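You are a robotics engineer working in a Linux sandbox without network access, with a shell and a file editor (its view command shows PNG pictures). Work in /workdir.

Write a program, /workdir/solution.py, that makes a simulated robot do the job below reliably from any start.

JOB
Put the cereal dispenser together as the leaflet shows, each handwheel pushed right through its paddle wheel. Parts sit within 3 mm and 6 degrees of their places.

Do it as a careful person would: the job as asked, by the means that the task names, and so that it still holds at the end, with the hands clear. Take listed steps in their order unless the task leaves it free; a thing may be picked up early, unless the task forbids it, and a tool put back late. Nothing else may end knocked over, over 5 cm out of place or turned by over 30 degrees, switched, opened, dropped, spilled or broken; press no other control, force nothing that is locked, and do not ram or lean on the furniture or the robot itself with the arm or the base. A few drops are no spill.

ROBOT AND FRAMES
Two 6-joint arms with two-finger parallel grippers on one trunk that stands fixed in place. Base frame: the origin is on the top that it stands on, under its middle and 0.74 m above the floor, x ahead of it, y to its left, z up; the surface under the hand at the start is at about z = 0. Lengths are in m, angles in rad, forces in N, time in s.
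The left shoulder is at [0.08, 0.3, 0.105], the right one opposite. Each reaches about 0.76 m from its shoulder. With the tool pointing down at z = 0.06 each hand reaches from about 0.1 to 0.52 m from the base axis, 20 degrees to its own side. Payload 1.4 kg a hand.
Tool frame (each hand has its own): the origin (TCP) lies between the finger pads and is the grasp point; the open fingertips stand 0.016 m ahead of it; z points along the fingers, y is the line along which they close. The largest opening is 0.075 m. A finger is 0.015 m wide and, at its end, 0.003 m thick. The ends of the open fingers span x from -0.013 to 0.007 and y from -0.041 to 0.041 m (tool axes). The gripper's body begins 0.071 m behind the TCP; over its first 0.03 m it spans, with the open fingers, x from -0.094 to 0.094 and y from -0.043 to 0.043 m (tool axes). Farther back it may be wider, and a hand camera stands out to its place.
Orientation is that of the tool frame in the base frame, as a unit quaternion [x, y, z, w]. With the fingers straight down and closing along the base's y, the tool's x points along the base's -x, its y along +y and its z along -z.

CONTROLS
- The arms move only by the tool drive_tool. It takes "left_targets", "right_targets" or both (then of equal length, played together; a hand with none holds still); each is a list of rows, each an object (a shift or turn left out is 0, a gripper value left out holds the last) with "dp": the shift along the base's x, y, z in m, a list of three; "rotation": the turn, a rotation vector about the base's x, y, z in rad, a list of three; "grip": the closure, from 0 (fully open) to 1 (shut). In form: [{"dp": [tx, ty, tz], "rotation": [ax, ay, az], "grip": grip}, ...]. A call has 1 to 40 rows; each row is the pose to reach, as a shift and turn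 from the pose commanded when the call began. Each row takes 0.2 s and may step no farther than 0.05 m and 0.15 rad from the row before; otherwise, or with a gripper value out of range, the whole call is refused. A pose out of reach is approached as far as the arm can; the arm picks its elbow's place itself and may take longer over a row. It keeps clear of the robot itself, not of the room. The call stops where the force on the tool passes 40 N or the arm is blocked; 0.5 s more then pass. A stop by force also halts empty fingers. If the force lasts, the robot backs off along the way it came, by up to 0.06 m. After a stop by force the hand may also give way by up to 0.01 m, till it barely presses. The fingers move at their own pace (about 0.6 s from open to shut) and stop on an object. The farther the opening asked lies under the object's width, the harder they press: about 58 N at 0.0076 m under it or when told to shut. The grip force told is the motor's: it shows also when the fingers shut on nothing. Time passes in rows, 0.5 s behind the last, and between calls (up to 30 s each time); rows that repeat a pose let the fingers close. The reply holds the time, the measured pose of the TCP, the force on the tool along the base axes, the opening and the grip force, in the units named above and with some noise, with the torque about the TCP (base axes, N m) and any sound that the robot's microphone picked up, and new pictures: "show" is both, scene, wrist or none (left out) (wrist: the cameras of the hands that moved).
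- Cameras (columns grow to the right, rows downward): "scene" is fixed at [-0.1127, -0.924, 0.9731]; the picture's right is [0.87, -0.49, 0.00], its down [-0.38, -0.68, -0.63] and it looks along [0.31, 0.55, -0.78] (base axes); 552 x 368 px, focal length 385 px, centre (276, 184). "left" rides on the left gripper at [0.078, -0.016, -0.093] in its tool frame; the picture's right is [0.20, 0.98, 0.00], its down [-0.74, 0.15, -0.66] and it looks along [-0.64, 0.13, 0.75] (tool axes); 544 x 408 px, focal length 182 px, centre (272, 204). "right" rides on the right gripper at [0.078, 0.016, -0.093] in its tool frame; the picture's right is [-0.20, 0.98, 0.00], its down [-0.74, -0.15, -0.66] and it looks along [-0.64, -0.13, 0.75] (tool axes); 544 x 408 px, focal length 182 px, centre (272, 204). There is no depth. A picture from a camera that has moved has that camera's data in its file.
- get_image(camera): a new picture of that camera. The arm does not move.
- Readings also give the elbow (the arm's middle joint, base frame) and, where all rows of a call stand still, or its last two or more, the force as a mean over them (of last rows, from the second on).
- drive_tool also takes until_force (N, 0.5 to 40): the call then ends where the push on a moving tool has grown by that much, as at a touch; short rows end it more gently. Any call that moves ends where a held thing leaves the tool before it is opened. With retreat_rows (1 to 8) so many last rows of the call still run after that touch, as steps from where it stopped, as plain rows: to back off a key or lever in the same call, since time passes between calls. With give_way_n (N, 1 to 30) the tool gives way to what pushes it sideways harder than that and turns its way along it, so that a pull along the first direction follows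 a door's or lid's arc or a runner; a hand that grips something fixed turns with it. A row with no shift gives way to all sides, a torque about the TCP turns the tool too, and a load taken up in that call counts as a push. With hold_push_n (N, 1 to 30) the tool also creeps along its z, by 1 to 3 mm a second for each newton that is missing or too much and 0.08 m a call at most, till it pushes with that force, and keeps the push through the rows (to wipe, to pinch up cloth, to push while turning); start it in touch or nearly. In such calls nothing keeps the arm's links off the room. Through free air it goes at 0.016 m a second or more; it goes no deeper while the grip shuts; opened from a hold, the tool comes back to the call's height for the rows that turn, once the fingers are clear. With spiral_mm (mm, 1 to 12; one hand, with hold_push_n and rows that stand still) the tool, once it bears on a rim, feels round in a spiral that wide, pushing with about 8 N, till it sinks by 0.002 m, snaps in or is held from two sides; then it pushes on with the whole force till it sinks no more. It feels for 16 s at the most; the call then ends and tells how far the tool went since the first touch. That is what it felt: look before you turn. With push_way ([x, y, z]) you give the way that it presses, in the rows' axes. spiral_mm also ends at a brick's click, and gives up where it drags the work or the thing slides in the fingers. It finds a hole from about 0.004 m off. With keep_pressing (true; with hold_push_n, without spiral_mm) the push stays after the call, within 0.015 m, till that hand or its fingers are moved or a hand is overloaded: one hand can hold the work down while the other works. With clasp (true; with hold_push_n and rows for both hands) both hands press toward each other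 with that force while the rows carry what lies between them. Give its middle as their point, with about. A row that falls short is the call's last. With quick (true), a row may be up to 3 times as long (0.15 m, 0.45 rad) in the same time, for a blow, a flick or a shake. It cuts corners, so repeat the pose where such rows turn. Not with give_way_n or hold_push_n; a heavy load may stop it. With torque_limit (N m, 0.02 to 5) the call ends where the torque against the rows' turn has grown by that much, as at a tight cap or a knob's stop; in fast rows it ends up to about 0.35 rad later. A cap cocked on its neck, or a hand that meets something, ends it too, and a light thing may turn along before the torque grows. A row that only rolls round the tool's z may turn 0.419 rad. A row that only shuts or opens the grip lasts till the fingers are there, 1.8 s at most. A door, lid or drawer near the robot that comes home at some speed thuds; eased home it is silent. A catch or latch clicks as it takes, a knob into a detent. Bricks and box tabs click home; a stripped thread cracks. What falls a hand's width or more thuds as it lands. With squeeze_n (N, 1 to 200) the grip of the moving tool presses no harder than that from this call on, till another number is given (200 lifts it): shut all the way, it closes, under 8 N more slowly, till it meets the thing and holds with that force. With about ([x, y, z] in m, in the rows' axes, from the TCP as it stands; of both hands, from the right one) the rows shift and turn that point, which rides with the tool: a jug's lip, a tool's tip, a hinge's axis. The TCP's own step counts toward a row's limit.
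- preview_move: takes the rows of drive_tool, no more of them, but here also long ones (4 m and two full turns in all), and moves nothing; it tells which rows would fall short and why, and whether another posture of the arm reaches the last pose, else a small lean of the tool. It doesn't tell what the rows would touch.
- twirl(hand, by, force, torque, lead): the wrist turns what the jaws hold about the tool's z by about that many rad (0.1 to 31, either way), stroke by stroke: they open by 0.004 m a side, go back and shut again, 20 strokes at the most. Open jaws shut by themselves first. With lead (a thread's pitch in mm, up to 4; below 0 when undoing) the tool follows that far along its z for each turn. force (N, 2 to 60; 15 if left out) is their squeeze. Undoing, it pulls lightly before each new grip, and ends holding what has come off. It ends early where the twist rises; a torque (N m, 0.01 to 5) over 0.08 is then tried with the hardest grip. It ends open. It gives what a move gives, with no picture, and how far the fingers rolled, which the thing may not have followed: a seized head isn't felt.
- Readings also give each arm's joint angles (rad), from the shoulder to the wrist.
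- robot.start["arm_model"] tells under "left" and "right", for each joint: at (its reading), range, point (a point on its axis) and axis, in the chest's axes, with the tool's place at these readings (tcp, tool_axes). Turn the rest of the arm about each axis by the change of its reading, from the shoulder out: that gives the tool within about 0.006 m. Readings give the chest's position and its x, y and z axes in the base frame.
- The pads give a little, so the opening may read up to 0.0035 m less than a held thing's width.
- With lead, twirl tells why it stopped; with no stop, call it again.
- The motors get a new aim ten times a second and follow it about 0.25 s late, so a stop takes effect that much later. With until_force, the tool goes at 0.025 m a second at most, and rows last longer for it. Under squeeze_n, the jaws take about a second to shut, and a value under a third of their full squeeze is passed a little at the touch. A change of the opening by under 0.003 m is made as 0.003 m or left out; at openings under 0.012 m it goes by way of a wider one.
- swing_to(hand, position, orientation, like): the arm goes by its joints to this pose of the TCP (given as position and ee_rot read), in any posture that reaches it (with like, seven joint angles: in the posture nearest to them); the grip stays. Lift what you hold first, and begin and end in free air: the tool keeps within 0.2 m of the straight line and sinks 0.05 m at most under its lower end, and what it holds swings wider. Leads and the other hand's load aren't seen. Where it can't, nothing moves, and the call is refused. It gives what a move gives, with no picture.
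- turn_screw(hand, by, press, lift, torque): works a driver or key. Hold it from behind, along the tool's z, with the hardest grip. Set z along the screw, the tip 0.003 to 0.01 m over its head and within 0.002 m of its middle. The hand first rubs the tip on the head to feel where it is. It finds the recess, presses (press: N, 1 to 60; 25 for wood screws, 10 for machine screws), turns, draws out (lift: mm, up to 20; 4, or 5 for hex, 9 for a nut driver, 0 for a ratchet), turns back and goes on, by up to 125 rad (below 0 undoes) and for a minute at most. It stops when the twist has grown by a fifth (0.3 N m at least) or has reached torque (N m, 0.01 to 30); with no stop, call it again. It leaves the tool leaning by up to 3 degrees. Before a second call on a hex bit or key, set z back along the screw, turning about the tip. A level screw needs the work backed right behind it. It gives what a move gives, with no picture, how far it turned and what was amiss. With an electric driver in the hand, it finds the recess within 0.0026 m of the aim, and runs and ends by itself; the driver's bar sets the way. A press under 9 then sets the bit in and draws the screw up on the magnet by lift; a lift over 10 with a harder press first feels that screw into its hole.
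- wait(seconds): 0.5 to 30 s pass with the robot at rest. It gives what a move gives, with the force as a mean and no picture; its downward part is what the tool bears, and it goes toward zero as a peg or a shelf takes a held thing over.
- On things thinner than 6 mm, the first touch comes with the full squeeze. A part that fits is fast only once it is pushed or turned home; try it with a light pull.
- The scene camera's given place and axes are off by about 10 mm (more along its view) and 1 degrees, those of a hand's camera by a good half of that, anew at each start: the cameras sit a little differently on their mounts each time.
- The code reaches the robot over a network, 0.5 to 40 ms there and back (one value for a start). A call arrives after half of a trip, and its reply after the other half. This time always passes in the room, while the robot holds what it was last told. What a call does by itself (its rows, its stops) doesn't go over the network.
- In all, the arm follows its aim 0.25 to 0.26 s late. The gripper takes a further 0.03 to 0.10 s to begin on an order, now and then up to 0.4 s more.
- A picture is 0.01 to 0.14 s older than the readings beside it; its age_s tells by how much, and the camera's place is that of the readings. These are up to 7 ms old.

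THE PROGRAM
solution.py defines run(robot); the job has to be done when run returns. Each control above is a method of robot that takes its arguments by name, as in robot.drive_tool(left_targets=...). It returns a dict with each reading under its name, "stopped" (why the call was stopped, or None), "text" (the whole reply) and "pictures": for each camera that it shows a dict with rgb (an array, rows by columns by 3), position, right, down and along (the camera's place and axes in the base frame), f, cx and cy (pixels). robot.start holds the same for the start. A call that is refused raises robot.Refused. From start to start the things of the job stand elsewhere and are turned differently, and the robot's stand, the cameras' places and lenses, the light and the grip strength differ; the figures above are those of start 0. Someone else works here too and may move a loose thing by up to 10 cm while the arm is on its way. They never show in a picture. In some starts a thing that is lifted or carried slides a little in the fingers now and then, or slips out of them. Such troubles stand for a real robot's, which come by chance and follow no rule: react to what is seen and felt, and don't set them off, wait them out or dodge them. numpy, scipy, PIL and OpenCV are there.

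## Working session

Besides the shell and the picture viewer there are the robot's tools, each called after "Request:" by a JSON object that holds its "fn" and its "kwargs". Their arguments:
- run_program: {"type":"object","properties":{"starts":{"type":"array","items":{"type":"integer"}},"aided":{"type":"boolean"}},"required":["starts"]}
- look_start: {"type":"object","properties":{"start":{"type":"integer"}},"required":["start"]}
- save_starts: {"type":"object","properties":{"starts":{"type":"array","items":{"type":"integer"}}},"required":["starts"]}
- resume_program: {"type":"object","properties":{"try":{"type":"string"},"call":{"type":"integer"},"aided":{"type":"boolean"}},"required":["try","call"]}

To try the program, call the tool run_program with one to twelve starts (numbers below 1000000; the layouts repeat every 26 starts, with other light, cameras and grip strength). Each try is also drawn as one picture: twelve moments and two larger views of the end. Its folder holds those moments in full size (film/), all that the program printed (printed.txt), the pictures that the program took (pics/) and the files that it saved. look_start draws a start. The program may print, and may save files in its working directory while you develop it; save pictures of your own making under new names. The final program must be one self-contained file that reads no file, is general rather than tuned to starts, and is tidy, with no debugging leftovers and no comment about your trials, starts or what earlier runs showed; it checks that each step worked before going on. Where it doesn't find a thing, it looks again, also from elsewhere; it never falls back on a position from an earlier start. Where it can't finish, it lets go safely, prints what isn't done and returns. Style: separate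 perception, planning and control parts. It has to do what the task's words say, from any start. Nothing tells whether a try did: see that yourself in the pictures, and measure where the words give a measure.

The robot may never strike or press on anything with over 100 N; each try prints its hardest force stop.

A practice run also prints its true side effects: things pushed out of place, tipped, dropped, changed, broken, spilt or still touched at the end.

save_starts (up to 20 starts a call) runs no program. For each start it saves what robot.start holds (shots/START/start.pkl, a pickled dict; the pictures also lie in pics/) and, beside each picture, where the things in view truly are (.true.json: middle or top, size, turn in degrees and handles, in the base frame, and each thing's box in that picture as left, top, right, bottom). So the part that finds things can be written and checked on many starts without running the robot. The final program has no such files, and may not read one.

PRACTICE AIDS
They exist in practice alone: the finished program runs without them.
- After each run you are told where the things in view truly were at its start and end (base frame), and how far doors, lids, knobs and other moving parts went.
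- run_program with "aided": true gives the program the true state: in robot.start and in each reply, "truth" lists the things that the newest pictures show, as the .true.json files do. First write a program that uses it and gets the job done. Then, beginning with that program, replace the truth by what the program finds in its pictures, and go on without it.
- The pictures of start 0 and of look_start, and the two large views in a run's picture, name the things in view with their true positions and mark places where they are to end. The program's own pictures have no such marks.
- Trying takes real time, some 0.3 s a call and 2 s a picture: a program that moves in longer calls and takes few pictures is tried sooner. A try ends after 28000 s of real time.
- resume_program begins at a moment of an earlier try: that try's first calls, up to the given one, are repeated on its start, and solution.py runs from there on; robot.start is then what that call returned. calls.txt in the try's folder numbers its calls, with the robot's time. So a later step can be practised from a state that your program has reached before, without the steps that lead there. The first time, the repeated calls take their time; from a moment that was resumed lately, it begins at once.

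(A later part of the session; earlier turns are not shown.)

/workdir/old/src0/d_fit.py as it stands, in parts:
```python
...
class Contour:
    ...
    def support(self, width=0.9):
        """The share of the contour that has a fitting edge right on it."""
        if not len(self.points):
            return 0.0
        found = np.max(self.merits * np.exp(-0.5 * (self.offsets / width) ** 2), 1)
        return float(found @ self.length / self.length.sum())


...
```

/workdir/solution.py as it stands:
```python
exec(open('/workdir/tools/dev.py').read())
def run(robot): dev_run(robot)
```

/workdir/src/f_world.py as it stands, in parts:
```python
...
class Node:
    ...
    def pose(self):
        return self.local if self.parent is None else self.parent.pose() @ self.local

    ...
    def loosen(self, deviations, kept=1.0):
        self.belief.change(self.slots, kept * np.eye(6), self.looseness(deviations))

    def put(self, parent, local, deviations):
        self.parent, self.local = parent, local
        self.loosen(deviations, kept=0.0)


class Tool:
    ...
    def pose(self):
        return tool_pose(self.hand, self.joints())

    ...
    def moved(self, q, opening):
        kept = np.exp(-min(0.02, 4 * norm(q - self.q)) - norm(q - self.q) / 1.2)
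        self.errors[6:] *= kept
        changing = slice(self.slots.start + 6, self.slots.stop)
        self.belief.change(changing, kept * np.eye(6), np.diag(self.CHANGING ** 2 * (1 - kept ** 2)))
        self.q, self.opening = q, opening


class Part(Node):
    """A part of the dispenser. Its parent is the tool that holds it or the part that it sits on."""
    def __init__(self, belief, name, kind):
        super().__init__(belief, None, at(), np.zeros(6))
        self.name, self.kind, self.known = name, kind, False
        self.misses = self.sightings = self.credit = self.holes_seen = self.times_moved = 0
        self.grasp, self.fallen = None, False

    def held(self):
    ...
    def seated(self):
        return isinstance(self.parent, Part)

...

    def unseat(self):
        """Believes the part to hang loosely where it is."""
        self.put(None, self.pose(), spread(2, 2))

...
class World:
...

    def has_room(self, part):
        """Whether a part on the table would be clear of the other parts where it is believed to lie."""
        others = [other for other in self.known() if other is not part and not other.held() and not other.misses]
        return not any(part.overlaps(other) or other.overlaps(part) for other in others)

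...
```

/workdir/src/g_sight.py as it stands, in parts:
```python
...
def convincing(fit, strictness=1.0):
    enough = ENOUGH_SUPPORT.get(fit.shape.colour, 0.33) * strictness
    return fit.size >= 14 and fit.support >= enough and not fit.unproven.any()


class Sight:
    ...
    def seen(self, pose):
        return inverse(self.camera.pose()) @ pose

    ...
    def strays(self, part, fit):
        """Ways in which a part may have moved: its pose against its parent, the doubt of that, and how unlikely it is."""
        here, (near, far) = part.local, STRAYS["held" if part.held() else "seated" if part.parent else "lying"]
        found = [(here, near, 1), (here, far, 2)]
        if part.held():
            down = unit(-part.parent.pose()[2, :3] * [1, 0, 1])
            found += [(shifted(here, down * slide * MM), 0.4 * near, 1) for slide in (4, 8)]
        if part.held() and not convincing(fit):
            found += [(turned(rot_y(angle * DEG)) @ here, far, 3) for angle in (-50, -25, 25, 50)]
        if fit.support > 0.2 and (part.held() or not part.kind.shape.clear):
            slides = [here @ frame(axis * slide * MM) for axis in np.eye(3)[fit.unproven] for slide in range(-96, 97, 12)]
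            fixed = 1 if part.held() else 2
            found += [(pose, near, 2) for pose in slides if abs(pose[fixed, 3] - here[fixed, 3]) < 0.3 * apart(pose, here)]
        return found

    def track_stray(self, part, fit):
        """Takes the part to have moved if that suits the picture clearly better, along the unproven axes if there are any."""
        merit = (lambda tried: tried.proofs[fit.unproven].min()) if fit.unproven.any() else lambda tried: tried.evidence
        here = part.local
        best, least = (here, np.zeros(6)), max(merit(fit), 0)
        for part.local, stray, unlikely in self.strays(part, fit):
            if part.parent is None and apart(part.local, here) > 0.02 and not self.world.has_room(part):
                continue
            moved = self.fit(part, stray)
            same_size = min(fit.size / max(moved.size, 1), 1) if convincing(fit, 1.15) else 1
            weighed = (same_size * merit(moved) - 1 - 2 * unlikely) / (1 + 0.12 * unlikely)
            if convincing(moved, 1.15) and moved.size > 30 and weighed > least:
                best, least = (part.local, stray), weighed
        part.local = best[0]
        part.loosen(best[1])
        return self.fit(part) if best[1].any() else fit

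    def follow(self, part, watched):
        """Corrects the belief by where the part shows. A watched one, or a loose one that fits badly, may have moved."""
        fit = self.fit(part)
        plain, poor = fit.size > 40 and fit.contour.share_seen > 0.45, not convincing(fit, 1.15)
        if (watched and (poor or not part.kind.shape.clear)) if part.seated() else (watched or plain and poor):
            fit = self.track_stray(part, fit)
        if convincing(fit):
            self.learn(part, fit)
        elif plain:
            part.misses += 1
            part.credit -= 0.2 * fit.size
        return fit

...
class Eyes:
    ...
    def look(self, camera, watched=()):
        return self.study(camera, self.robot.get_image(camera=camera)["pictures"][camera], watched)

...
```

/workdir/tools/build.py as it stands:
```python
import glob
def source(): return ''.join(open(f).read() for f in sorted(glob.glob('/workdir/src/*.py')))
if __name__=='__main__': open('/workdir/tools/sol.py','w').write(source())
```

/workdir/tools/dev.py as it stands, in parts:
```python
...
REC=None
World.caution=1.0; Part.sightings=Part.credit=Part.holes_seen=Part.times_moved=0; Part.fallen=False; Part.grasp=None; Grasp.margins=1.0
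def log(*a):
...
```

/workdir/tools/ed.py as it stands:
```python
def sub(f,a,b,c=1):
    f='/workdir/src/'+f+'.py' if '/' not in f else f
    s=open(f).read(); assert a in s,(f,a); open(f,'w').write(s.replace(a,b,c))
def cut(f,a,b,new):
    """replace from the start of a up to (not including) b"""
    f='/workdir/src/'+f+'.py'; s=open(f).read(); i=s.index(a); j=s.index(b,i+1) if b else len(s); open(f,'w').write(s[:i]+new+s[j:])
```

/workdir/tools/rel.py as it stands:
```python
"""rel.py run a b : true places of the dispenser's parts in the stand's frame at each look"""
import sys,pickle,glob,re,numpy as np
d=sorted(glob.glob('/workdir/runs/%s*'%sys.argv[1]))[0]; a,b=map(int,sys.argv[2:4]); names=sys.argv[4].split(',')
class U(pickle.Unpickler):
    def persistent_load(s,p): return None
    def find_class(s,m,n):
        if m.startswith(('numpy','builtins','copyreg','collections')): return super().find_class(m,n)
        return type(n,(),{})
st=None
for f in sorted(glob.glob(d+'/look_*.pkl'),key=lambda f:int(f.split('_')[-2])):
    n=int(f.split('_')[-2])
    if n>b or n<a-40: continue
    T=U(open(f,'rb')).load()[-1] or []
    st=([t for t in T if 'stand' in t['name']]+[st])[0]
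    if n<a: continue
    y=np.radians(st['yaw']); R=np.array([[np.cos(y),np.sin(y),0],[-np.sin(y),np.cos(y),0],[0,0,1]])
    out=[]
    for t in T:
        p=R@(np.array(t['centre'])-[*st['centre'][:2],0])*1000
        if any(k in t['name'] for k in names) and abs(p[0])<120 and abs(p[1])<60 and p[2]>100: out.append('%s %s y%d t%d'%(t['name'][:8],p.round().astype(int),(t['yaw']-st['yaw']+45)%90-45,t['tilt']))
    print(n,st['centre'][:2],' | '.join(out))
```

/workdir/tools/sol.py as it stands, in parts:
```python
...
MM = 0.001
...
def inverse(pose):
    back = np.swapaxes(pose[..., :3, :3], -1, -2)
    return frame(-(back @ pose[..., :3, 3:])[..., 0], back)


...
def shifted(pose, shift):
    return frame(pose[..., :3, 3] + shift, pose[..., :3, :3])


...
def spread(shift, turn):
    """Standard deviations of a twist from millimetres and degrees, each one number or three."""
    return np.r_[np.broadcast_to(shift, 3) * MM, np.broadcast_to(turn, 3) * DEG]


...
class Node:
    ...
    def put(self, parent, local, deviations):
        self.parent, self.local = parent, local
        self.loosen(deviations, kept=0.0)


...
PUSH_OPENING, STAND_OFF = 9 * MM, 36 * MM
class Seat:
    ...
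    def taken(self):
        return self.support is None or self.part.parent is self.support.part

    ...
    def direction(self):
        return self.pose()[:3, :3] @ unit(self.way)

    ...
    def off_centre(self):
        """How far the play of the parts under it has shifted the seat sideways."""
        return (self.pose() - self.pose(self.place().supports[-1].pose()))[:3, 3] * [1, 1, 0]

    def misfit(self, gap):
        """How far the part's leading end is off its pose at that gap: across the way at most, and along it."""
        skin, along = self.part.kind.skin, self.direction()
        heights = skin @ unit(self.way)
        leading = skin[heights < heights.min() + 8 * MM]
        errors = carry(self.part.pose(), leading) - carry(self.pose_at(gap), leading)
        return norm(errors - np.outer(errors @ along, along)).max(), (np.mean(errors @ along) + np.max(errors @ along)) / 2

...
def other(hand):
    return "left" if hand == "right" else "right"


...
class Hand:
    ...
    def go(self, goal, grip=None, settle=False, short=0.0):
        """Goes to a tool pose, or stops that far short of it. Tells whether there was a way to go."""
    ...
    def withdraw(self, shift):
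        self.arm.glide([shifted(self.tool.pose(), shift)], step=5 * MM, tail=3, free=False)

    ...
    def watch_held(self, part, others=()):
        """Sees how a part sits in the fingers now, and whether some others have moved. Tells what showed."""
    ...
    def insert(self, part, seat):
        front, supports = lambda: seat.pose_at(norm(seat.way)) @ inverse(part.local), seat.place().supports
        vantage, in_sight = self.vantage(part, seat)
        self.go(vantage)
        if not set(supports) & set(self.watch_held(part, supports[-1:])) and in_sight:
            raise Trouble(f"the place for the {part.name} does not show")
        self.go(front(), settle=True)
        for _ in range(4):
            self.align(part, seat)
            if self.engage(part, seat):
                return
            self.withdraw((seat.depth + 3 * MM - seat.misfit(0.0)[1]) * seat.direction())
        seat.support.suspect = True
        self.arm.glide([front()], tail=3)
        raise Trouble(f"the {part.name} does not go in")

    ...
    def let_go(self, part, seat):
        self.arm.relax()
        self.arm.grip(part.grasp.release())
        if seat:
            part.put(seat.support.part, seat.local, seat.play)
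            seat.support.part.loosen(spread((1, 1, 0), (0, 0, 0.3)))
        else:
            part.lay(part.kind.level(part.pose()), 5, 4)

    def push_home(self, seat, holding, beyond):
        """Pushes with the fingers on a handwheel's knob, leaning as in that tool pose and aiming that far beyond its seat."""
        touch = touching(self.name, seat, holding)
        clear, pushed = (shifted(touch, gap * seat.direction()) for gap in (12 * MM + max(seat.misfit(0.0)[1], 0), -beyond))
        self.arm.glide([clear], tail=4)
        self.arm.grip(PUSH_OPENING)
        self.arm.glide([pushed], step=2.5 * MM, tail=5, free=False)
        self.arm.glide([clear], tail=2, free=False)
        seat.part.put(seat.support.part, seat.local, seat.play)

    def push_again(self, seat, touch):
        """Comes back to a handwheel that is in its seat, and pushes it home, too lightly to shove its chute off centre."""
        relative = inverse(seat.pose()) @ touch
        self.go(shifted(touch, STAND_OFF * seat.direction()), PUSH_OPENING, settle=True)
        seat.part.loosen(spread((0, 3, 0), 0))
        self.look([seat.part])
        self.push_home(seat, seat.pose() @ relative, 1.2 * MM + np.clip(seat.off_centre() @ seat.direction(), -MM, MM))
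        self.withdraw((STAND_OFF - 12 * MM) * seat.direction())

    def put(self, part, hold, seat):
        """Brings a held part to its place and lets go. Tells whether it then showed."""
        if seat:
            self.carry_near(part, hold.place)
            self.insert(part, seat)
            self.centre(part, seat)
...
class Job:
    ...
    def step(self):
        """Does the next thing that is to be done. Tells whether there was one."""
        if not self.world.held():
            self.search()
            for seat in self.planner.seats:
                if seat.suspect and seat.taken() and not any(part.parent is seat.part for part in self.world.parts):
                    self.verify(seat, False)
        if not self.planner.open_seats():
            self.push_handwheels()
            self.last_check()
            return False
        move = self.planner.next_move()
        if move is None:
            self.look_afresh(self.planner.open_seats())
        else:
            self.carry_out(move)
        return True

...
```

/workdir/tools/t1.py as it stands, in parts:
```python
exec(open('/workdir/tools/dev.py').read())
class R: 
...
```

View /workdir/view/a.png

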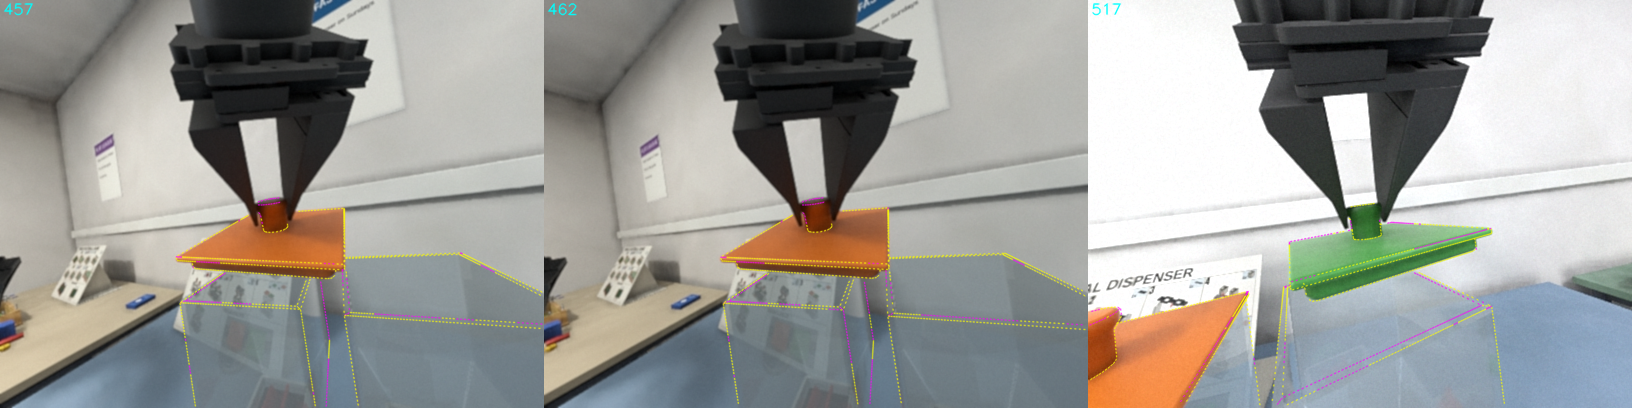

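```bash
cd /workdir; export OMP_NUM_THREADS=1 OPENBLAS_NUM_THREADS=1; cat > /tmp/e.py <<'E'
exec(open('/workdir/tools/ed.py').read())
sub('f_world','''        self.grasp, self.fallen = None, False
''','''        self.grasp, self.home, self.fallen = None, None, False
''')
sub('f_world','''    def unseat(self):''','''    def sit(self, support, home, play):
        """Believes the part to sit in its place on another one, which may have shifted a little as it went in."""
        self.put(support, home, play)
        self.home = home
        support.loosen(spread((1, 1, 0), (0, 0, 0.3)))

    def unseat(self):''')
sub('f_world','''    def has_room(self, part):''','''    def bears(self, part):
        return any(other.parent is part for other in self.parts)

    def has_room(self, part):''')
sub('g_sight','''        found = [(here, near, 1), (here, far, 2)]
''','''        found = [(here, near, 1), (here, far, 2)] + [(part.home, 0.4 * near, 0)] * part.seated()
''')
sub('g_sight','''            if convincing(moved, 1.15) and moved.size > 30 and weighed > least:''','''            if convincing(moved, 1.15) and moved.size > (80 if part.kind.shape.clear else 30) and weighed > least:''')
sub('g_sight','''        if (watched and (poor or not part.kind.shape.clear)) if part.seated() else (watched or plain and poor):
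            fit = self.track_stray(part, fit)
        if convincing(fit):
''','''        if part.seated():
            doubted = watched and not self.world.bears(part) and (poor or not part.kind.shape.clear)
        else:
            doubted = watched or plain and poor
        if doubted:
            fit = self.track_stray(part, fit)
        if convincing(fit, 0.88 if part.seated() and part.kind.shape.clear and fit.size > 150 else 1.0):
''')
sub('n_handle','''        if not set(supports) & set(self.watch_held(part, supports[-1:])) and in_sight:
''','''        if not any(seen.seated() or seen in supports for seen in self.watch_held(part, supports[-1:])) and in_sight:
''')
sub('n_handle','''            part.put(seat.support.part, seat.local, seat.play)
            seat.support.part.loosen(spread((1, 1, 0), (0, 0, 0.3)))
''','''            part.sit(seat.support.part, seat.local, seat.play)
''')
sub('n_handle','''        seat.part.put(seat.support.part, seat.local, seat.play)
''','''        seat.part.sit(seat.support.part, seat.local, seat.play)
''')
cut('n_handle','    def push_again(','    def put(self','''    def push_again(self, seat, touch):
        """Comes back to a seated handwheel and pushes it while it stands out; lightly at first, to keep its chute centred."""
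        relative = inverse(seat.pose()) @ touch
        self.go(shifted(touch, STAND_OFF * seat.direction()), PUSH_OPENING, settle=True)
        for beyond in (-1.5 * MM, 1 * MM, 4 * MM):
            seat.part.loosen(spread((0, 3, 0), 0))
            shown = seat.part in self.look([seat.part]).fits
            chute_out = np.clip(seat.off_centre() @ seat.direction(), 0, 1.5 * MM)
            if shown and seat.misfit(0.0)[1] + chute_out < 1.3 * MM:
                break
            self.push_home(seat, seat.pose() @ relative, beyond + chute_out)
            self.withdraw((STAND_OFF - 12 * MM) * seat.direction())

''')
sub('p_job','seat.taken() and not any(part.parent is seat.part for part in self.world.parts):','seat.taken() and not self.world.bears(seat.part):')
sub('/workdir/tools/dev.py',"Part.fallen=False;","Part.fallen=False; Part.home=property(lambda s:s.__dict__.get('home',s.local),lambda s,v:s.__dict__.__setitem__('home',v));")
E
python3 /tmp/e.py; python3 tools/build.py; X="CHECK" N=26 W=190 tools/lg 057_start294 44 66;  X="CHECK|glide" N=75 W=150 tools/lg 057_start303 292 342
```

```text
/workdir/runs/057_start294
 44 90 grip 0 -> 18.0
 45 92 glide err [-0. -0.2 0.1] [ 0.1 0. -0.2] F [-0.8, 0.9, 0.0]
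 46 92 look right st 0.45/411
 58 106 TEXT stopped in row 2 (right hand): the arm was blocked; the commanded pose is now the measured one stops so far: 1 | stopped in row 2 (right hand): the arm was blocked; the commande
 58 106 TROUBLE the right arm stopped in row 2 (right hand): the arm was blocked; the commanded pose is now the measured one T [ 0. 0. 65.] yaw 0 tilt 0 z [0.0, 0.13] bel [ 0. -0. 2.] st [0.
 59 106 look right st 0.41/545
 60 106 look right st 0.41/545
 62 108 grip 30 -> 29.8
 63 108 look scene 
 63 108 MOVE stand right 0.2 [ 0.31 -0.2 ] [ 56. -3. 113. 61. 97. 45.] [43. 11. 98. 61. 95. 34.] plan 0s
 65 112 look right st 0.46/654
/workdir/runs/057_start303
292 571 look scene 
293 571 look left st 0.47/238 orha 0.64/141 !ch 0.16/93
295 574 look left st 0.48/232 orha 0.61/142 !ch 0.31/74
297 581 misfit@64 3.6 -0.7 [-0.2 0.7 -3.4 -0.3 0.1 0.2]
298 585 misfit@64 0.9 -0.3 [ 0.6 0.3 0.7 -0.1 -0.1 -0. ]
299 585 look left orha 0.49/142 !ch 0.26/31
299 585 misfit@64 2.6 -0.8 [ 2. 0.8 -1.2 0.1 0.1 -0.4]
300 589 misfit@64 3.4 -0.9 [ 1. 0.9 -3.1 -0.2 0.4 -0.1]
301 593 misfit@65 2.4 -1.2 [-1.1 1.2 2.1 -0. -0. 0.1]
302 596 misfit@65 0.8 -0.3 [ 0.1 0.3 -0.8 0.1 -0. 0.1]
303 596 look left orha 0.50/142 !ch 0.32/31
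303 596 misfit@65 3.0 0.3 [ 2. -0.3 -2.1 0. 0.1 -0.2]
304 600 misfit@65 1.9 -0.6 [-1.8 0.6 0.3 -0. 0. 0.1]
305 604 misfit@65 2.0 0.8 [ 1.9 -0.8 -0.1 0.1 -0.1 -0.2]
306 608 misfit@66 0.5 1.2 [-0. -1.2 -0.4 -0.1 -0. 0.1]
307 608 look left orha 0.51/142 !ch 0.32/32
307 608 misfit@66 1.8 0.6 [ 1.2 -0.6 -1.3 -0. 0.1 -0. ]
308 613 misfit@54 4.6 2.3 [ 1.4 -2.3 4.2 0.1 -0.5 -0.5]
309 613 look left orha 0.54/130 !ch 0.20/59
309 613 misfit@54 5.0 3.8 [ 2.4 -3.9 4. 0.1 -0.6 -0.8]
309 613 misfit@0 5.0 57.8 [ 2.4 -57.9 4. 0.1 -0.6 -0.8]
311 620 misfit@64 2.4 -0.8 [ 0.2 0.8 2.4 0. -0.2 -0. ]
312 623 misfit@64 0.4 1.7 [-0.2 -1.7 -0.3 -0.2 0.1 0. ]
313 623 look left orha 0.50/141
313 623 misfit@64 1.4 1.1 [ 0. -1.1 -1.4 -0. 0.3 0.2]
314 627 misfit@64 0.8 -0.1 [-0.6 0.1 -0.6 -0. 0.2 0. ]
315 627 look left orha 0.52/141
315 627 misfit@64 0.7 -0.5 [-0.1 0.5 -0.7 0. 0.1 0. ]
316 632 misfit@54 2.5 2.1 [ 1.8 -2.2 -0.9 -0.1 -0.4 -0.6]
317 632 look left orha 0.53/132
317 632 misfit@54 4.1 4.1 [ 2.9 -4.2 -1.6 -0.2 -0.5 -1.1]
317 632 misfit@0 4.1 58.1 [ 2.9 -58.2 -1.6 -0.2 -0.5 -1.1]
319 638 misfit@64 0.5 -1.5 [ 0.6 1.5 0. -0. -0.1 0.2]
320 638 look left orha 0.50/141
320 638 misfit@64 0.6 -2.1 [ 0.4 2.1 -0.7 0.1 -0. 0.3]
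321 642 misfit@54 4.4 3.0 [-0.1 -3.1 4.3 0.2 -0.5 -0.6]
322 648 circle 11 F [-0.6, 1.0, -0.8]
322 648 misfit@54 5.7 3.7 [ 0.8 -3.8 5.4 0.2 -0.6 -0.8]
323 655 circle 16 F [-0.3, -0.2, -0.2]
323 655 misfit@54 2.0 -1.9 [-1.5 1.9 1. 0.1 0. 0.1]
324 655 look left orha 0.50/122
324 655 misfit@54 1.7 -2.3 [-1.1 2.3 1. 0.2 0.1 0.1]
326 670 misfit@0 6.5 -1.4 [ 0.9 1.3 6.2 0.3 -0.9 -0.3]
327 670 look left !ch 0.27/174 orha 0.34/40
327 670 misfit@0 11.3 -1.5 [ 1.7 1.4 10.8 0.6 -1.4 -0.3]
327 670 misfit@0 11.3 -1.5 [ 1.7 1.4 10.8 0.6 -1.4 -0.3]
329 672 grip 47 -> 47.3
329 672 misfit@0 0.0 0.0 [0. 0. 0. 0. 0. 0.]
331 678 grip 9 -> 33.0
334 688 grip 47 -> 47.6
336 694 look left orha 0.51/78 !ch 0.10/68
336 694 verify orha True 6.36
340 711 look right orha 0.65/69 !ch 0.29/163
342 716 look right !pawh 0.27/90 orha 0.61/121 !ch 0.32/161 !pawh 0.18/172
342 716 TROUBLE the orange handwheel does not sit right T [-58. -30.4 156. ] yaw -4 tilt 98 z [0.126, 0.187] bel [-7. 1. 1.] st [0.329, -0.301]
```

```bash
cd /workdir; export OMP_NUM_THREADS=1 OPENBLAS_NUM_THREADS=1; python3 tools/rel.py 057_start303 280 342 orange,chute,paddle | cut -c1-140; COLS=3 python3 tools/relook.py 057_start303 293,295,307,309,324,327 1.0
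```

```text
280 [0.329, -0.301] dispense [-60   0 139] y0 t0 | paddle w [-60   0 157] y0 t90 | dispense [ 59   0 139] y0 t0 | paddle w [ 59   0 157] y0 
283 [0.329, -0.301] dispense [-60   0 139] y0 t0 | paddle w [-60   0 157] y0 t90 | dispense [ 59   0 139] y0 t0 | paddle w [ 59   0 157] y0 
285 [0.329, -0.301] dispense [-60   0 139] y0 t0 | paddle w [-60   0 157] y0 t90 | dispense [ 59   0 139] y0 t0 | paddle w [ 59   0 157] y0 
290 [0.329, -0.301] dispense [-60   0 139] y0 t0 | paddle w [-60   0 157] y0 t90 | dispense [ 59   0 139] y0 t0 | paddle w [ 59   0 157] y0 
292 [0.329, -0.301] dispense [-60   0 139] y0 t0 | paddle w [-60   0 157] y0 t90 | dispense [ 59   0 139] y0 t0 | paddle w [ 59   0 157] y0 
293 [0.329, -0.301] dispense [-60   0 139] y0 t0 | paddle w [-60   0 157] y0 t90 | dispense [ 59   0 139] y0 t0 | paddle w [ 59   0 157] y0 
295 [0.329, -0.301] dispense [-60   0 139] y0 t0 | paddle w [-60   0 157] y0 t90 | dispense [ 59   0 139] y0 t0 | paddle w [ 59   0 157] y0 
299 [0.329, -0.301] dispense [-60   1 139] y1 t0 | paddle w [-60   0 157] y1 t90 | dispense [ 59   0 139] y0 t0 | paddle w [ 59   0 157] y0 
303 [0.329, -0.301] dispense [-60   1 139] y0 t0 | paddle w [-60   0 157] y0 t90 | dispense [ 59   0 139] y0 t0 | paddle w [ 59   0 157] y0 
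307 [0.329, -0.301] dispense [-60   1 139] y0 t0 | paddle w [-60   0 157] y0 t90 | dispense [ 59   0 139] y0 t0 | paddle w [ 59   0 157] y0 
309 [0.329, -0.301] dispense [-60   3 142] y0 t6 | paddle w [-61   6 160] y2 t84 | dispense [ 59   0 139] y0 t0 | paddle w [ 59   0 157] y0 
313 [0.329, -0.301] dispense [-60   1 139] y0 t0 | paddle w [-60   2 157] y0 t90 | dispense [ 59   0 139] y0 t0 | paddle w [ 59   0 157] y0 
315 [0.329, -0.301] dispense [-60   1 139] y0 t0 | paddle w [-60   2 157] y0 t90 | dispense [ 59   0 139] y0 t0 | paddle w [ 59   0 157] y0 
317 [0.329, -0.301] dispense [-60   4 142] y0 t6 | paddle w [-61   6 160] y2 t84 | dispense [ 59   0 139] y0 t0 | paddle w [ 59   0 157] y0 
320 [0.329, -0.301] dispense [-60   1 139] y0 t0 | paddle w [-60   2 157] y0 t90 | dispense [ 59   0 139] y0 t0 | paddle w [ 59   0 157] y0 
324 [0.329, -0.301] dispense [-59   1 139] y0 t0 | paddle w [-59   2 157] y1 t90 | dispense [ 60   0 139] y0 t0 | paddle w [ 60   0 157] y0 
327 [0.329, -0.301] dispense [-56   1 144] y0 t8 | paddle w [-53   3 161] y1 t89 | orange h [-53  -8 161] y2 t90 | dispense [ 60   0 139] y0
336 [0.329, -0.301] dispense [-60   0 139] y3 t0 | paddle w [-60   0 160] y2 t96 | orange h [-58 -30 156] y-4 t98 | dispense [ 60   0 139] y
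340 [0.329, -0.301] dispense [-60   0 139] y3 t0 | paddle w [-60   0 160] y2 t96 | orange h [-58 -30 156] y-4 t98 | dispense [ 60   0 139] y
342 [0.329, -0.301] dispense [-60   0 139] y3 t0 | paddle w [-60   0 160] y2 t96 | orange h [-58 -30 156] y-4 t98 | dispense [ 60   0 139] y
293 !br 0.11/92 tr 0.53/87 ch 0.34/35 !ch 0.16/93 !pawh 0.03/51 !grha 0.20/4 ho 0.45/21 orha 0.64/141 st 0.47/238
295 br 0.39/84 tr 0.45/95 ch 0.37/84 !ch 0.31/74 !pawh 0.06/9 !pawh 0.30/58 !grha 0.27/34 orha 0.61/142 st 0.48/232
307 br 0.45/103 tr 0.44/169 ch 0.50/76 !pawh 0.01/11 !ch 0.32/32 !pawh 0.10/39 grha 0.43/36 st 0.55/292 orha 0.51/142
309 br 0.38/118 tr 0.46/148 !ch 0.06/120 !pawh 0.00/36 !ch 0.20/59 !pawh 0.14/28 grha 0.47/34 st 0.55/262 orha 0.54/130
324 br 0.33/116 tr 0.45/158 !ch 0.28/127 !pawh 0.22/61 !ch 0.15/51 !pawh 0.20/22 grha 0.47/32 st 0.53/201 orha 0.50/122
327 !br 0.23/259 !tr 0.59/6 !ch 0.27/174 !pawh 0.00/88 st 0.38/27 ho 0.43/84 orha 0.34/40
```

View /workdir/view/a.png

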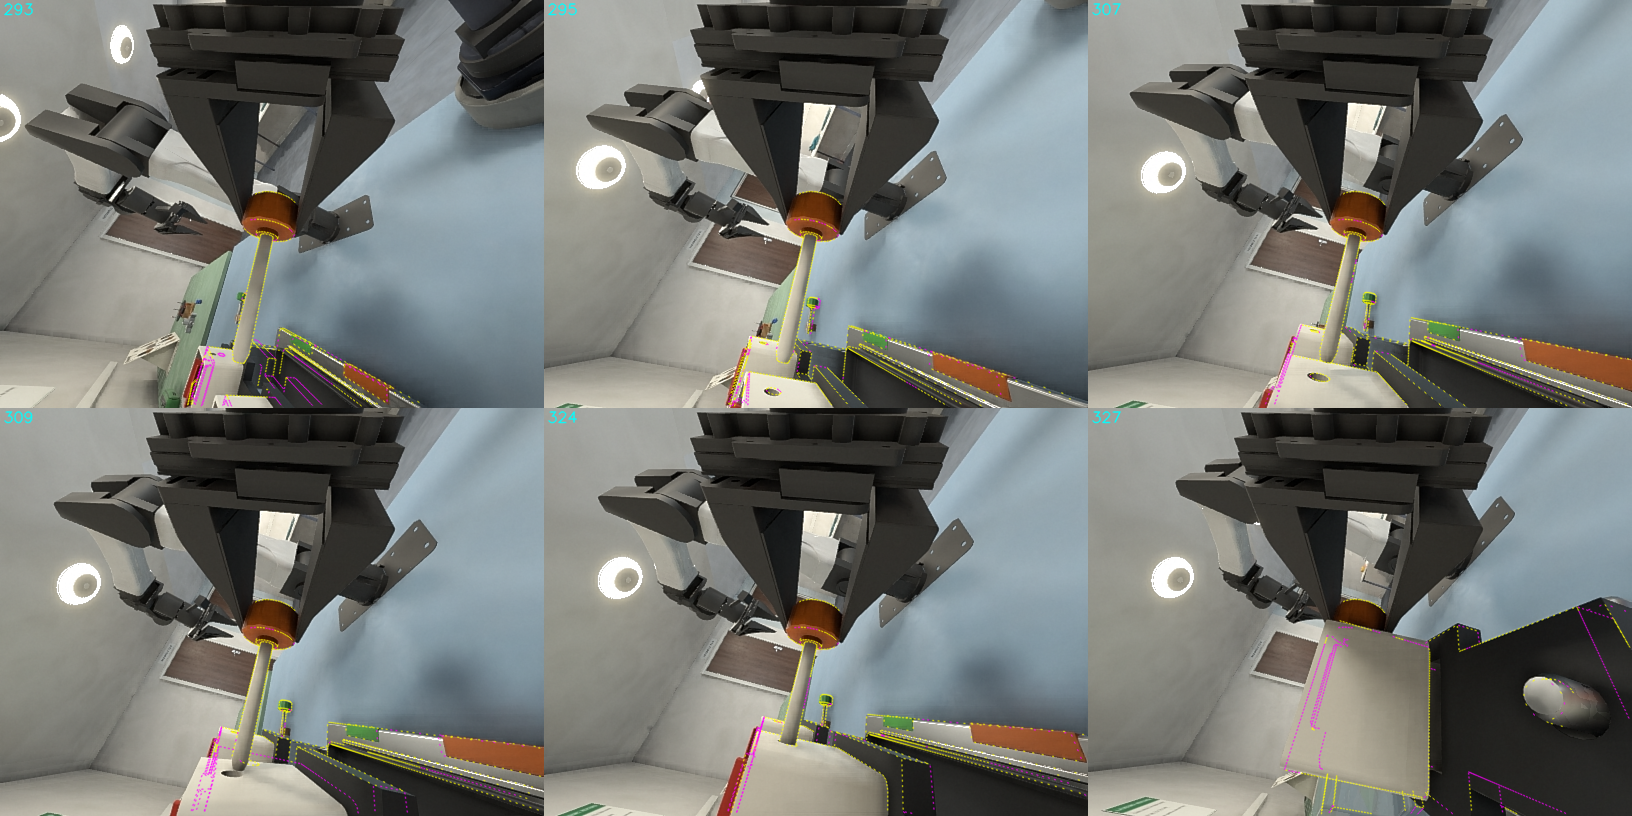

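```bash
cd /workdir; ls; wc -l src/*; cat solution.py | head -20
```

```text
old
pics
runs
shots
solution.py
src
start0
tools
view
   128 src/a_math.py
    99 src/b_shape.py
   103 src/c_arm.py
   211 src/d_parts.py
   293 src/e_fit.py
   237 src/f_world.py
   297 src/g_sight.py
   182 src/j_room.py
   506 src/k_plan.py
   162 src/m_control.py
   273 src/n_handle.py
   203 src/p_job.py
  2694 total
exec(open('/workdir/tools/dev.py').read())
def run(robot): dev_run(robot)
```

```bash
cd /workdir; cat src/n_handle.py
```

```text
# ======================================================================================
# Control: taking a part, putting it in its place and checking that it is there
# ======================================================================================

PRESS = 2.5 * MM


class Hand:
    """One arm, guided by the eyes."""

    def __init__(self, robot, world, eyes, name):
        self.world, self.eyes, self.name = world, eyes, name
        self.arm, self.tool = Arm(robot, world, name), world.tools[name]
        self.gripped = None

    def look(self, watched=()):
        return self.eyes.look(self.name, watched)

    def body(self, opening=0.0):
        return present_body(self.world, self.name, opening)

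    def go(self, goal, grip=None, settle=False, short=0.0):
        """Goes to a tool pose, or stops that far short of it. Tells whether there was a way to go."""
        body = self.body(grip or 0.0)
        path = Route(body, self.tool.joints(), joints_for(self.name, goal)).find()
        if path is None:
            raise Trouble(f"the {self.name} arm finds no clear way")
        path = dense(path, 0.01)
        count = np.flatnonzero(apart(tool_pose(self.name, path), goal) >= short).max(initial=0)
        if count:
            self.arm.travel(path[:count + 1], body, grip, settle)
        return count > 0

    def park(self):
        if np.abs(self.tool.joints() - PARKED[self.name]).max() > 8 * DEG:
            self.go(tool_pose(self.name, PARKED[self.name]))

    def rise(self):
        """Goes straight up from the start, over everything that stands on the table."""
        start = self.tool.pose()
        outward = unit((start[:3, 3] - arm_root(self.name)) * [1, 1, 0])
        pitched = rot_exp(np.cross(outward, UP) * 22 * DEG) @ start[:3, :3]
        poses = np.array([start, shifted(start, 0.015 * UP), frame(start[:3, 3] + 0.1 * UP - 0.04 * outward, pitched)])
        self.arm.travel(joints_for(self.name, poses), self.body())

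    def withdraw(self, shift):
        self.arm.glide([shifted(self.tool.pose(), shift)], step=5 * MM, tail=3, free=False)

    def confirm(self, part, expected):
        """Makes sure that a part still lies where the plan has it. Tells whether it showed."""
        sight = self.look([part])
        if part.misses or not part.known:
            raise Change(f"the {part.name} is not where it was")
        part.relabel(part.pose(), expected)
        if apart(part.pose(), expected) > 0.012 or angle_between(part.pose(), expected) > 10 * DEG:
            raise Change(f"the {part.name} has moved")
        return part in sight.fits

    def approach(self, part, hold):
        """Brings the open hand over a part, with a look from a safe distance on the way."""
        relative = inverse(hold.place.pose) @ hold.tool
        hover = lambda: shifted(part.pose() @ relative, hold.back)
        shown = self.go(hover(), hold.grasp.opening, short=0.08) and self.confirm(part, hold.place.pose)
        self.go(hover(), hold.grasp.opening, settle=True)
        for _ in range(3):
            if not (self.confirm(part, hold.place.pose) or shown):
                raise Trouble(f"the {part.name} does not show from above")
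            if apart(self.tool.pose(), hover()) < 6 * MM:
                break
            self.arm.glide([hover()])
        return hover(), part.pose() @ relative

    def close_on(self, part, hover, target, grasp):
        self.arm.glide([hover, target], step=5 * MM)
        if apart(self.tool.pose(), target) > 1.5 * MM:
            self.arm.glide([target])
        self.arm.grip(0.0)
        if abs(self.tool.opening + 1.2 * MM - grasp.width) > 4 * MM:
            raise Trouble(f"the fingers did not close on the {part.name} as they should")

    def take(self, part, hold):
        hover, target = self.approach(part, hold)
        try:
            self.close_on(part, hover, target, hold.grasp)
        except Trouble:
            self.arm.relax()
            self.arm.grip(hold.grasp.opening)
            self.withdraw(hover[:3, 3] - self.tool.pose()[:3, 3])
            raise
        variants = part.kind.symmetries @ hold.grasp.pose
        actual = inverse(part.pose()) @ self.tool.pose()
        nominal = variants[np.argmin(angle_between(variants, actual) + 10 * apart(variants, actual))]
        grasp = nudged(nominal, offset(nominal, actual) * [1, 0, 1, 0, 1, 0])
        part.put(self.tool, inverse(grasp), spread((2, 0.7, 2), (1.5, 3, 1.5)))
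        part.grasp, self.gripped = hold.grasp, self.tool.opening
        self.withdraw(hold.place.way)
        self.watch_held(part)

    def watch_held(self, part, others=()):
        """Sees how a part sits in the fingers now, and whether some others have moved. Tells what showed."""
        part.loosen(spread((0.5, 0.2, 0.5), (0.3, 0.6, 0.3)))
        sight = self.look([part, *others])
        if part.misses == 1:
            sight = self.look([part, *others])
        if self.has_lost(part):
            raise Change(f"the {part.name} has slipped out of the fingers")
        return sight.fits

    def has_lost(self, part):
        return self.tool.opening < self.gripped - 5 * MM or (part.misses > 1 and self.tool.opening < 0.5 * self.gripped + 0.3 * MM)

    def carry_near(self, part, place):
        """Carries a part toward its place, and makes sure from a safe distance that nothing has moved there."""
        supports = [(support, support.pose()) for support in place.supports]
        if self.go(shifted(place.pose, place.way) @ inverse(part.local), short=0.11):
            self.eyes.look("scene")
            self.watch_held(part, place.supports[-1:])
        if any(not support.known or apart(support.pose(), pose) > 0.015 for support, pose in supports):
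            raise Change("the stand has moved")

    def vantage(self, part, seat):
        """A tool pose near the front of a seat from which its supports show past the held part, and whether they will."""
        front, body = seat.pose_at(norm(seat.way)) @ inverse(part.local), self.body()
        draws = np.random.default_rng(0).uniform(-1, 1, (2, 120, 3))
        tilts = Rotation.from_rotvec(draws[0] * np.linspace(-0.3, 0.55, 120).clip(0)[:, None]).as_matrix()
        poses = frame(front[:3, 3] + draws[1] * [0.065, 0.065, 0.02] + 0.035 * UP, tilts @ front[:3, :3])
        q = joints_for(self.name, poses)
        poses = poses[(body.spare(q) > 0.1) & (body.clearance(q) > 0.02)]
        shown = np.array([self.eyes.would_show(self.name, pose, seat.place().supports).sum() for pose in poses])
        for k in np.argsort(1500 * apart(poses, front) + 200 * angle_between(poses, front) - 80 * np.sqrt(np.minimum(shown, 200) / 30)):
            if Route(body, *joints_for(self.name, np.array([poses[k], front]))).is_straight(0.01):
                return poses[k], shown[k] > 60
        return front, False

    def align(self, part, seat):
        """Brings a held part right in front of its seat, looking and correcting in turn, and asking less each time."""
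        for slack in np.geomspace(1, 3.5, 14) * MM:
            ready = seat.depth + 0.02 * part.kind.radius + 2 * slack
            self.arm.glide([seat.pose_at(ready) @ inverse(part.local)])
            across, along = seat.misfit(ready)
            if across < slack and abs(along) < 2 * slack:
                self.watch_held(part)
                if part.misses > 1:
                    raise Trouble(f"it does not show how the {part.name} sits in the fingers")
                across, along = seat.misfit(ready)
                if across < 1.2 * slack and abs(along) < 3 * slack:
                    return
        raise Trouble(f"the {part.name} does not come in line with its place")

    def press(self, part, seat, aside, gap, snug, enough):
        """Moves a held part on till that gap is left, feeling round where it bears on a rim. Tells if it got there."""
        target = lambda beyond: shifted(seat.pose_at(gap or -beyond), aside * (gap > 0))
        self.arm.glide([target(PRESS) @ inverse(part.local)], step=2 * MM, tail=5, free=False)
        for inner, (outer, beyond) in zip([1 * MM, *seat.feels[:, 0]], seat.feels):
            if seat.misfit(gap)[1] < snug:
                break
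            self.arm.sweep(seat.spiral(target(beyond), inner, outer) @ inverse(part.local))
        self.watch_held(part)
        return seat.misfit(gap)[1] < enough

    def nest(self, part, seat):
        """Sets a part between low rails: its far corner first, well inside, then against the rails, the held wall last."""
        half, hand = np.abs(part.kind.skin).max(0)[:2] / MM, inverse(part.local)[:2, 3] / MM
        sides, held = np.where(hand < 0, 1, -1), np.abs(hand) > 0.8 * half
        corner = at(*sides * half)
        for outward, height, rise in ((-4 - held, 11, 8), (-4 - held, -1.5, 8), (4.5, -1, 8), (4, -1, 5 * held), (1 + 2.5 * held, -1, -4 * held)):
            slopes = sides * rise / (2 * half)
            tipped = corner @ at(*sides * outward, height, rot_x(-slopes[1]) @ rot_y(slopes[0])) @ inverse(corner)
            self.arm.glide([seat.pose() @ tipped @ inverse(part.local)], step=2 * MM, tail=2, free=False)
        self.watch_held(part)
        across, along = seat.misfit(0.0)
        return along < seat.snug or (along < seat.slack and across < seat.snug)

    def engage(self, part, seat):
        """Takes a part from right in front of its seat into it."""
        if not len(seat.feels):
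            return self.nest(part, seat)
        aside = seat.next_aim() + seat.lead * self.tool.pose()[:3, 2] * [1, 1, 0]
        past_rim, home = seat.stages()
        if not (self.press(part, seat, aside, *past_rim) and self.press(part, seat, aside, *home)):
            return False
        return seat.misfit(0.0)[1] < seat.snug + 1 * MM or self.press(part, seat, aside, *home)

    def insert(self, part, seat):
        front, supports = lambda: seat.pose_at(norm(seat.way)) @ inverse(part.local), seat.place().supports
        vantage, in_sight = self.vantage(part, seat)
        self.go(vantage)
        if not any(seen.seated() or seen in supports for seen in self.watch_held(part, supports[-1:])) and in_sight:
            raise Trouble(f"the place for the {part.name} does not show")
        self.go(front(), settle=True)
        for _ in range(4):
            self.align(part, seat)
            if self.engage(part, seat):
                return
            self.withdraw((seat.depth + 3 * MM - seat.misfit(0.0)[1]) * seat.direction())
        seat.support.suspect = True
        self.arm.glide([front()], tail=3)
        raise Trouble(f"the {part.name} does not go in")

    def centre(self, part, seat):
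        """Draws the parts under a seated one back to the middle of their play."""
        if seat.shallow and norm(seat.off_centre()) > 0.8 * MM:
            self.arm.glide([shifted(seat.pose_at(-1 * MM), -seat.off_centre()) @ inverse(part.local)], tail=6, free=False)

    def set_down(self, part, place):
        tool = lambda shift: shifted(place.pose, shift) @ inverse(part.local)
        self.go(tool(place.way), settle=True)
        self.watch_held(part)
        for beyond in (1.5 * MM, 7 * MM):
            self.arm.glide([tool(-beyond * UP)], step=3 * MM, tail=4, free=False)
            if (part.pose() - place.pose)[2, 3] < 6 * MM:
                return
        self.withdraw(place.way)
        raise Trouble(f"the {part.name} does not come down on the table")

    def slide(self, part, place):
        """Draws a heavy part over the table."""
        start = part.kind.level(part.pose())
        count = int(max(apart(start, place.pose), part.kind.radius * angle_between(start, place.pose)) / 0.01) + 1
        self.arm.haul([blend(start, place.pose, k / count) @ inverse(start) @ self.tool.pose() for k in range(1, count + 1)])
        part.loosen(spread((3, 1, 3), (2, 6, 2)))
        self.watch_held(part)

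    def let_go(self, part, seat):
        self.arm.relax()
        self.arm.grip(part.grasp.release())
        if seat:
            part.sit(seat.support.part, seat.local, seat.play)
        else:
            part.lay(part.kind.level(part.pose()), 5, 4)

    def push_home(self, seat, holding, beyond):
        """Pushes with the fingers on a handwheel's knob, leaning as in that tool pose and aiming that far beyond its seat."""
        touch = touching(self.name, seat, holding)
        clear, pushed = (shifted(touch, gap * seat.direction()) for gap in (12 * MM + max(seat.misfit(0.0)[1], 0), -beyond))
        self.arm.glide([clear], tail=4)
        self.arm.grip(PUSH_OPENING)
        self.arm.glide([pushed], step=2.5 * MM, tail=5, free=False)
        self.arm.glide([clear], tail=2, free=False)
        seat.part.sit(seat.support.part, seat.local, seat.play)

    def push_again(self, seat, touch):
        """Comes back to a seated handwheel and pushes it while it stands out; lightly at first, to keep its chute centred."""
        relative = inverse(seat.pose()) @ touch
        self.go(shifted(touch, STAND_OFF * seat.direction()), PUSH_OPENING, settle=True)
        for beyond in (-1.5 * MM, 1 * MM, 4 * MM):
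            seat.part.loosen(spread((0, 3, 0), 0))
            shown = seat.part in self.look([seat.part]).fits
            chute_out = np.clip(seat.off_centre() @ seat.direction(), 0, 1.5 * MM)
            if shown and seat.misfit(0.0)[1] + chute_out < 1.3 * MM:
                break
            self.push_home(seat, seat.pose() @ relative, beyond + chute_out)
            self.withdraw((STAND_OFF - 12 * MM) * seat.direction())

    def put(self, part, hold, seat):
        """Brings a held part to its place and lets go. Tells whether it then showed."""
        if seat:
            self.carry_near(part, hold.place)
            self.insert(part, seat)
            self.centre(part, seat)
        elif hold.place.way.any():
            self.carry_near(part, hold.place)
            self.set_down(part, hold.place)
        else:
            self.slide(part, hold.place)
        self.let_go(part, seat)
        if seat and "handwheel" in part.name:
            self.push_home(seat, self.tool.pose(), 8 * MM)
            self.arm.grip(part.grasp.release())
        self.withdraw(hold.back)
        return part in self.look([part]).fits
```

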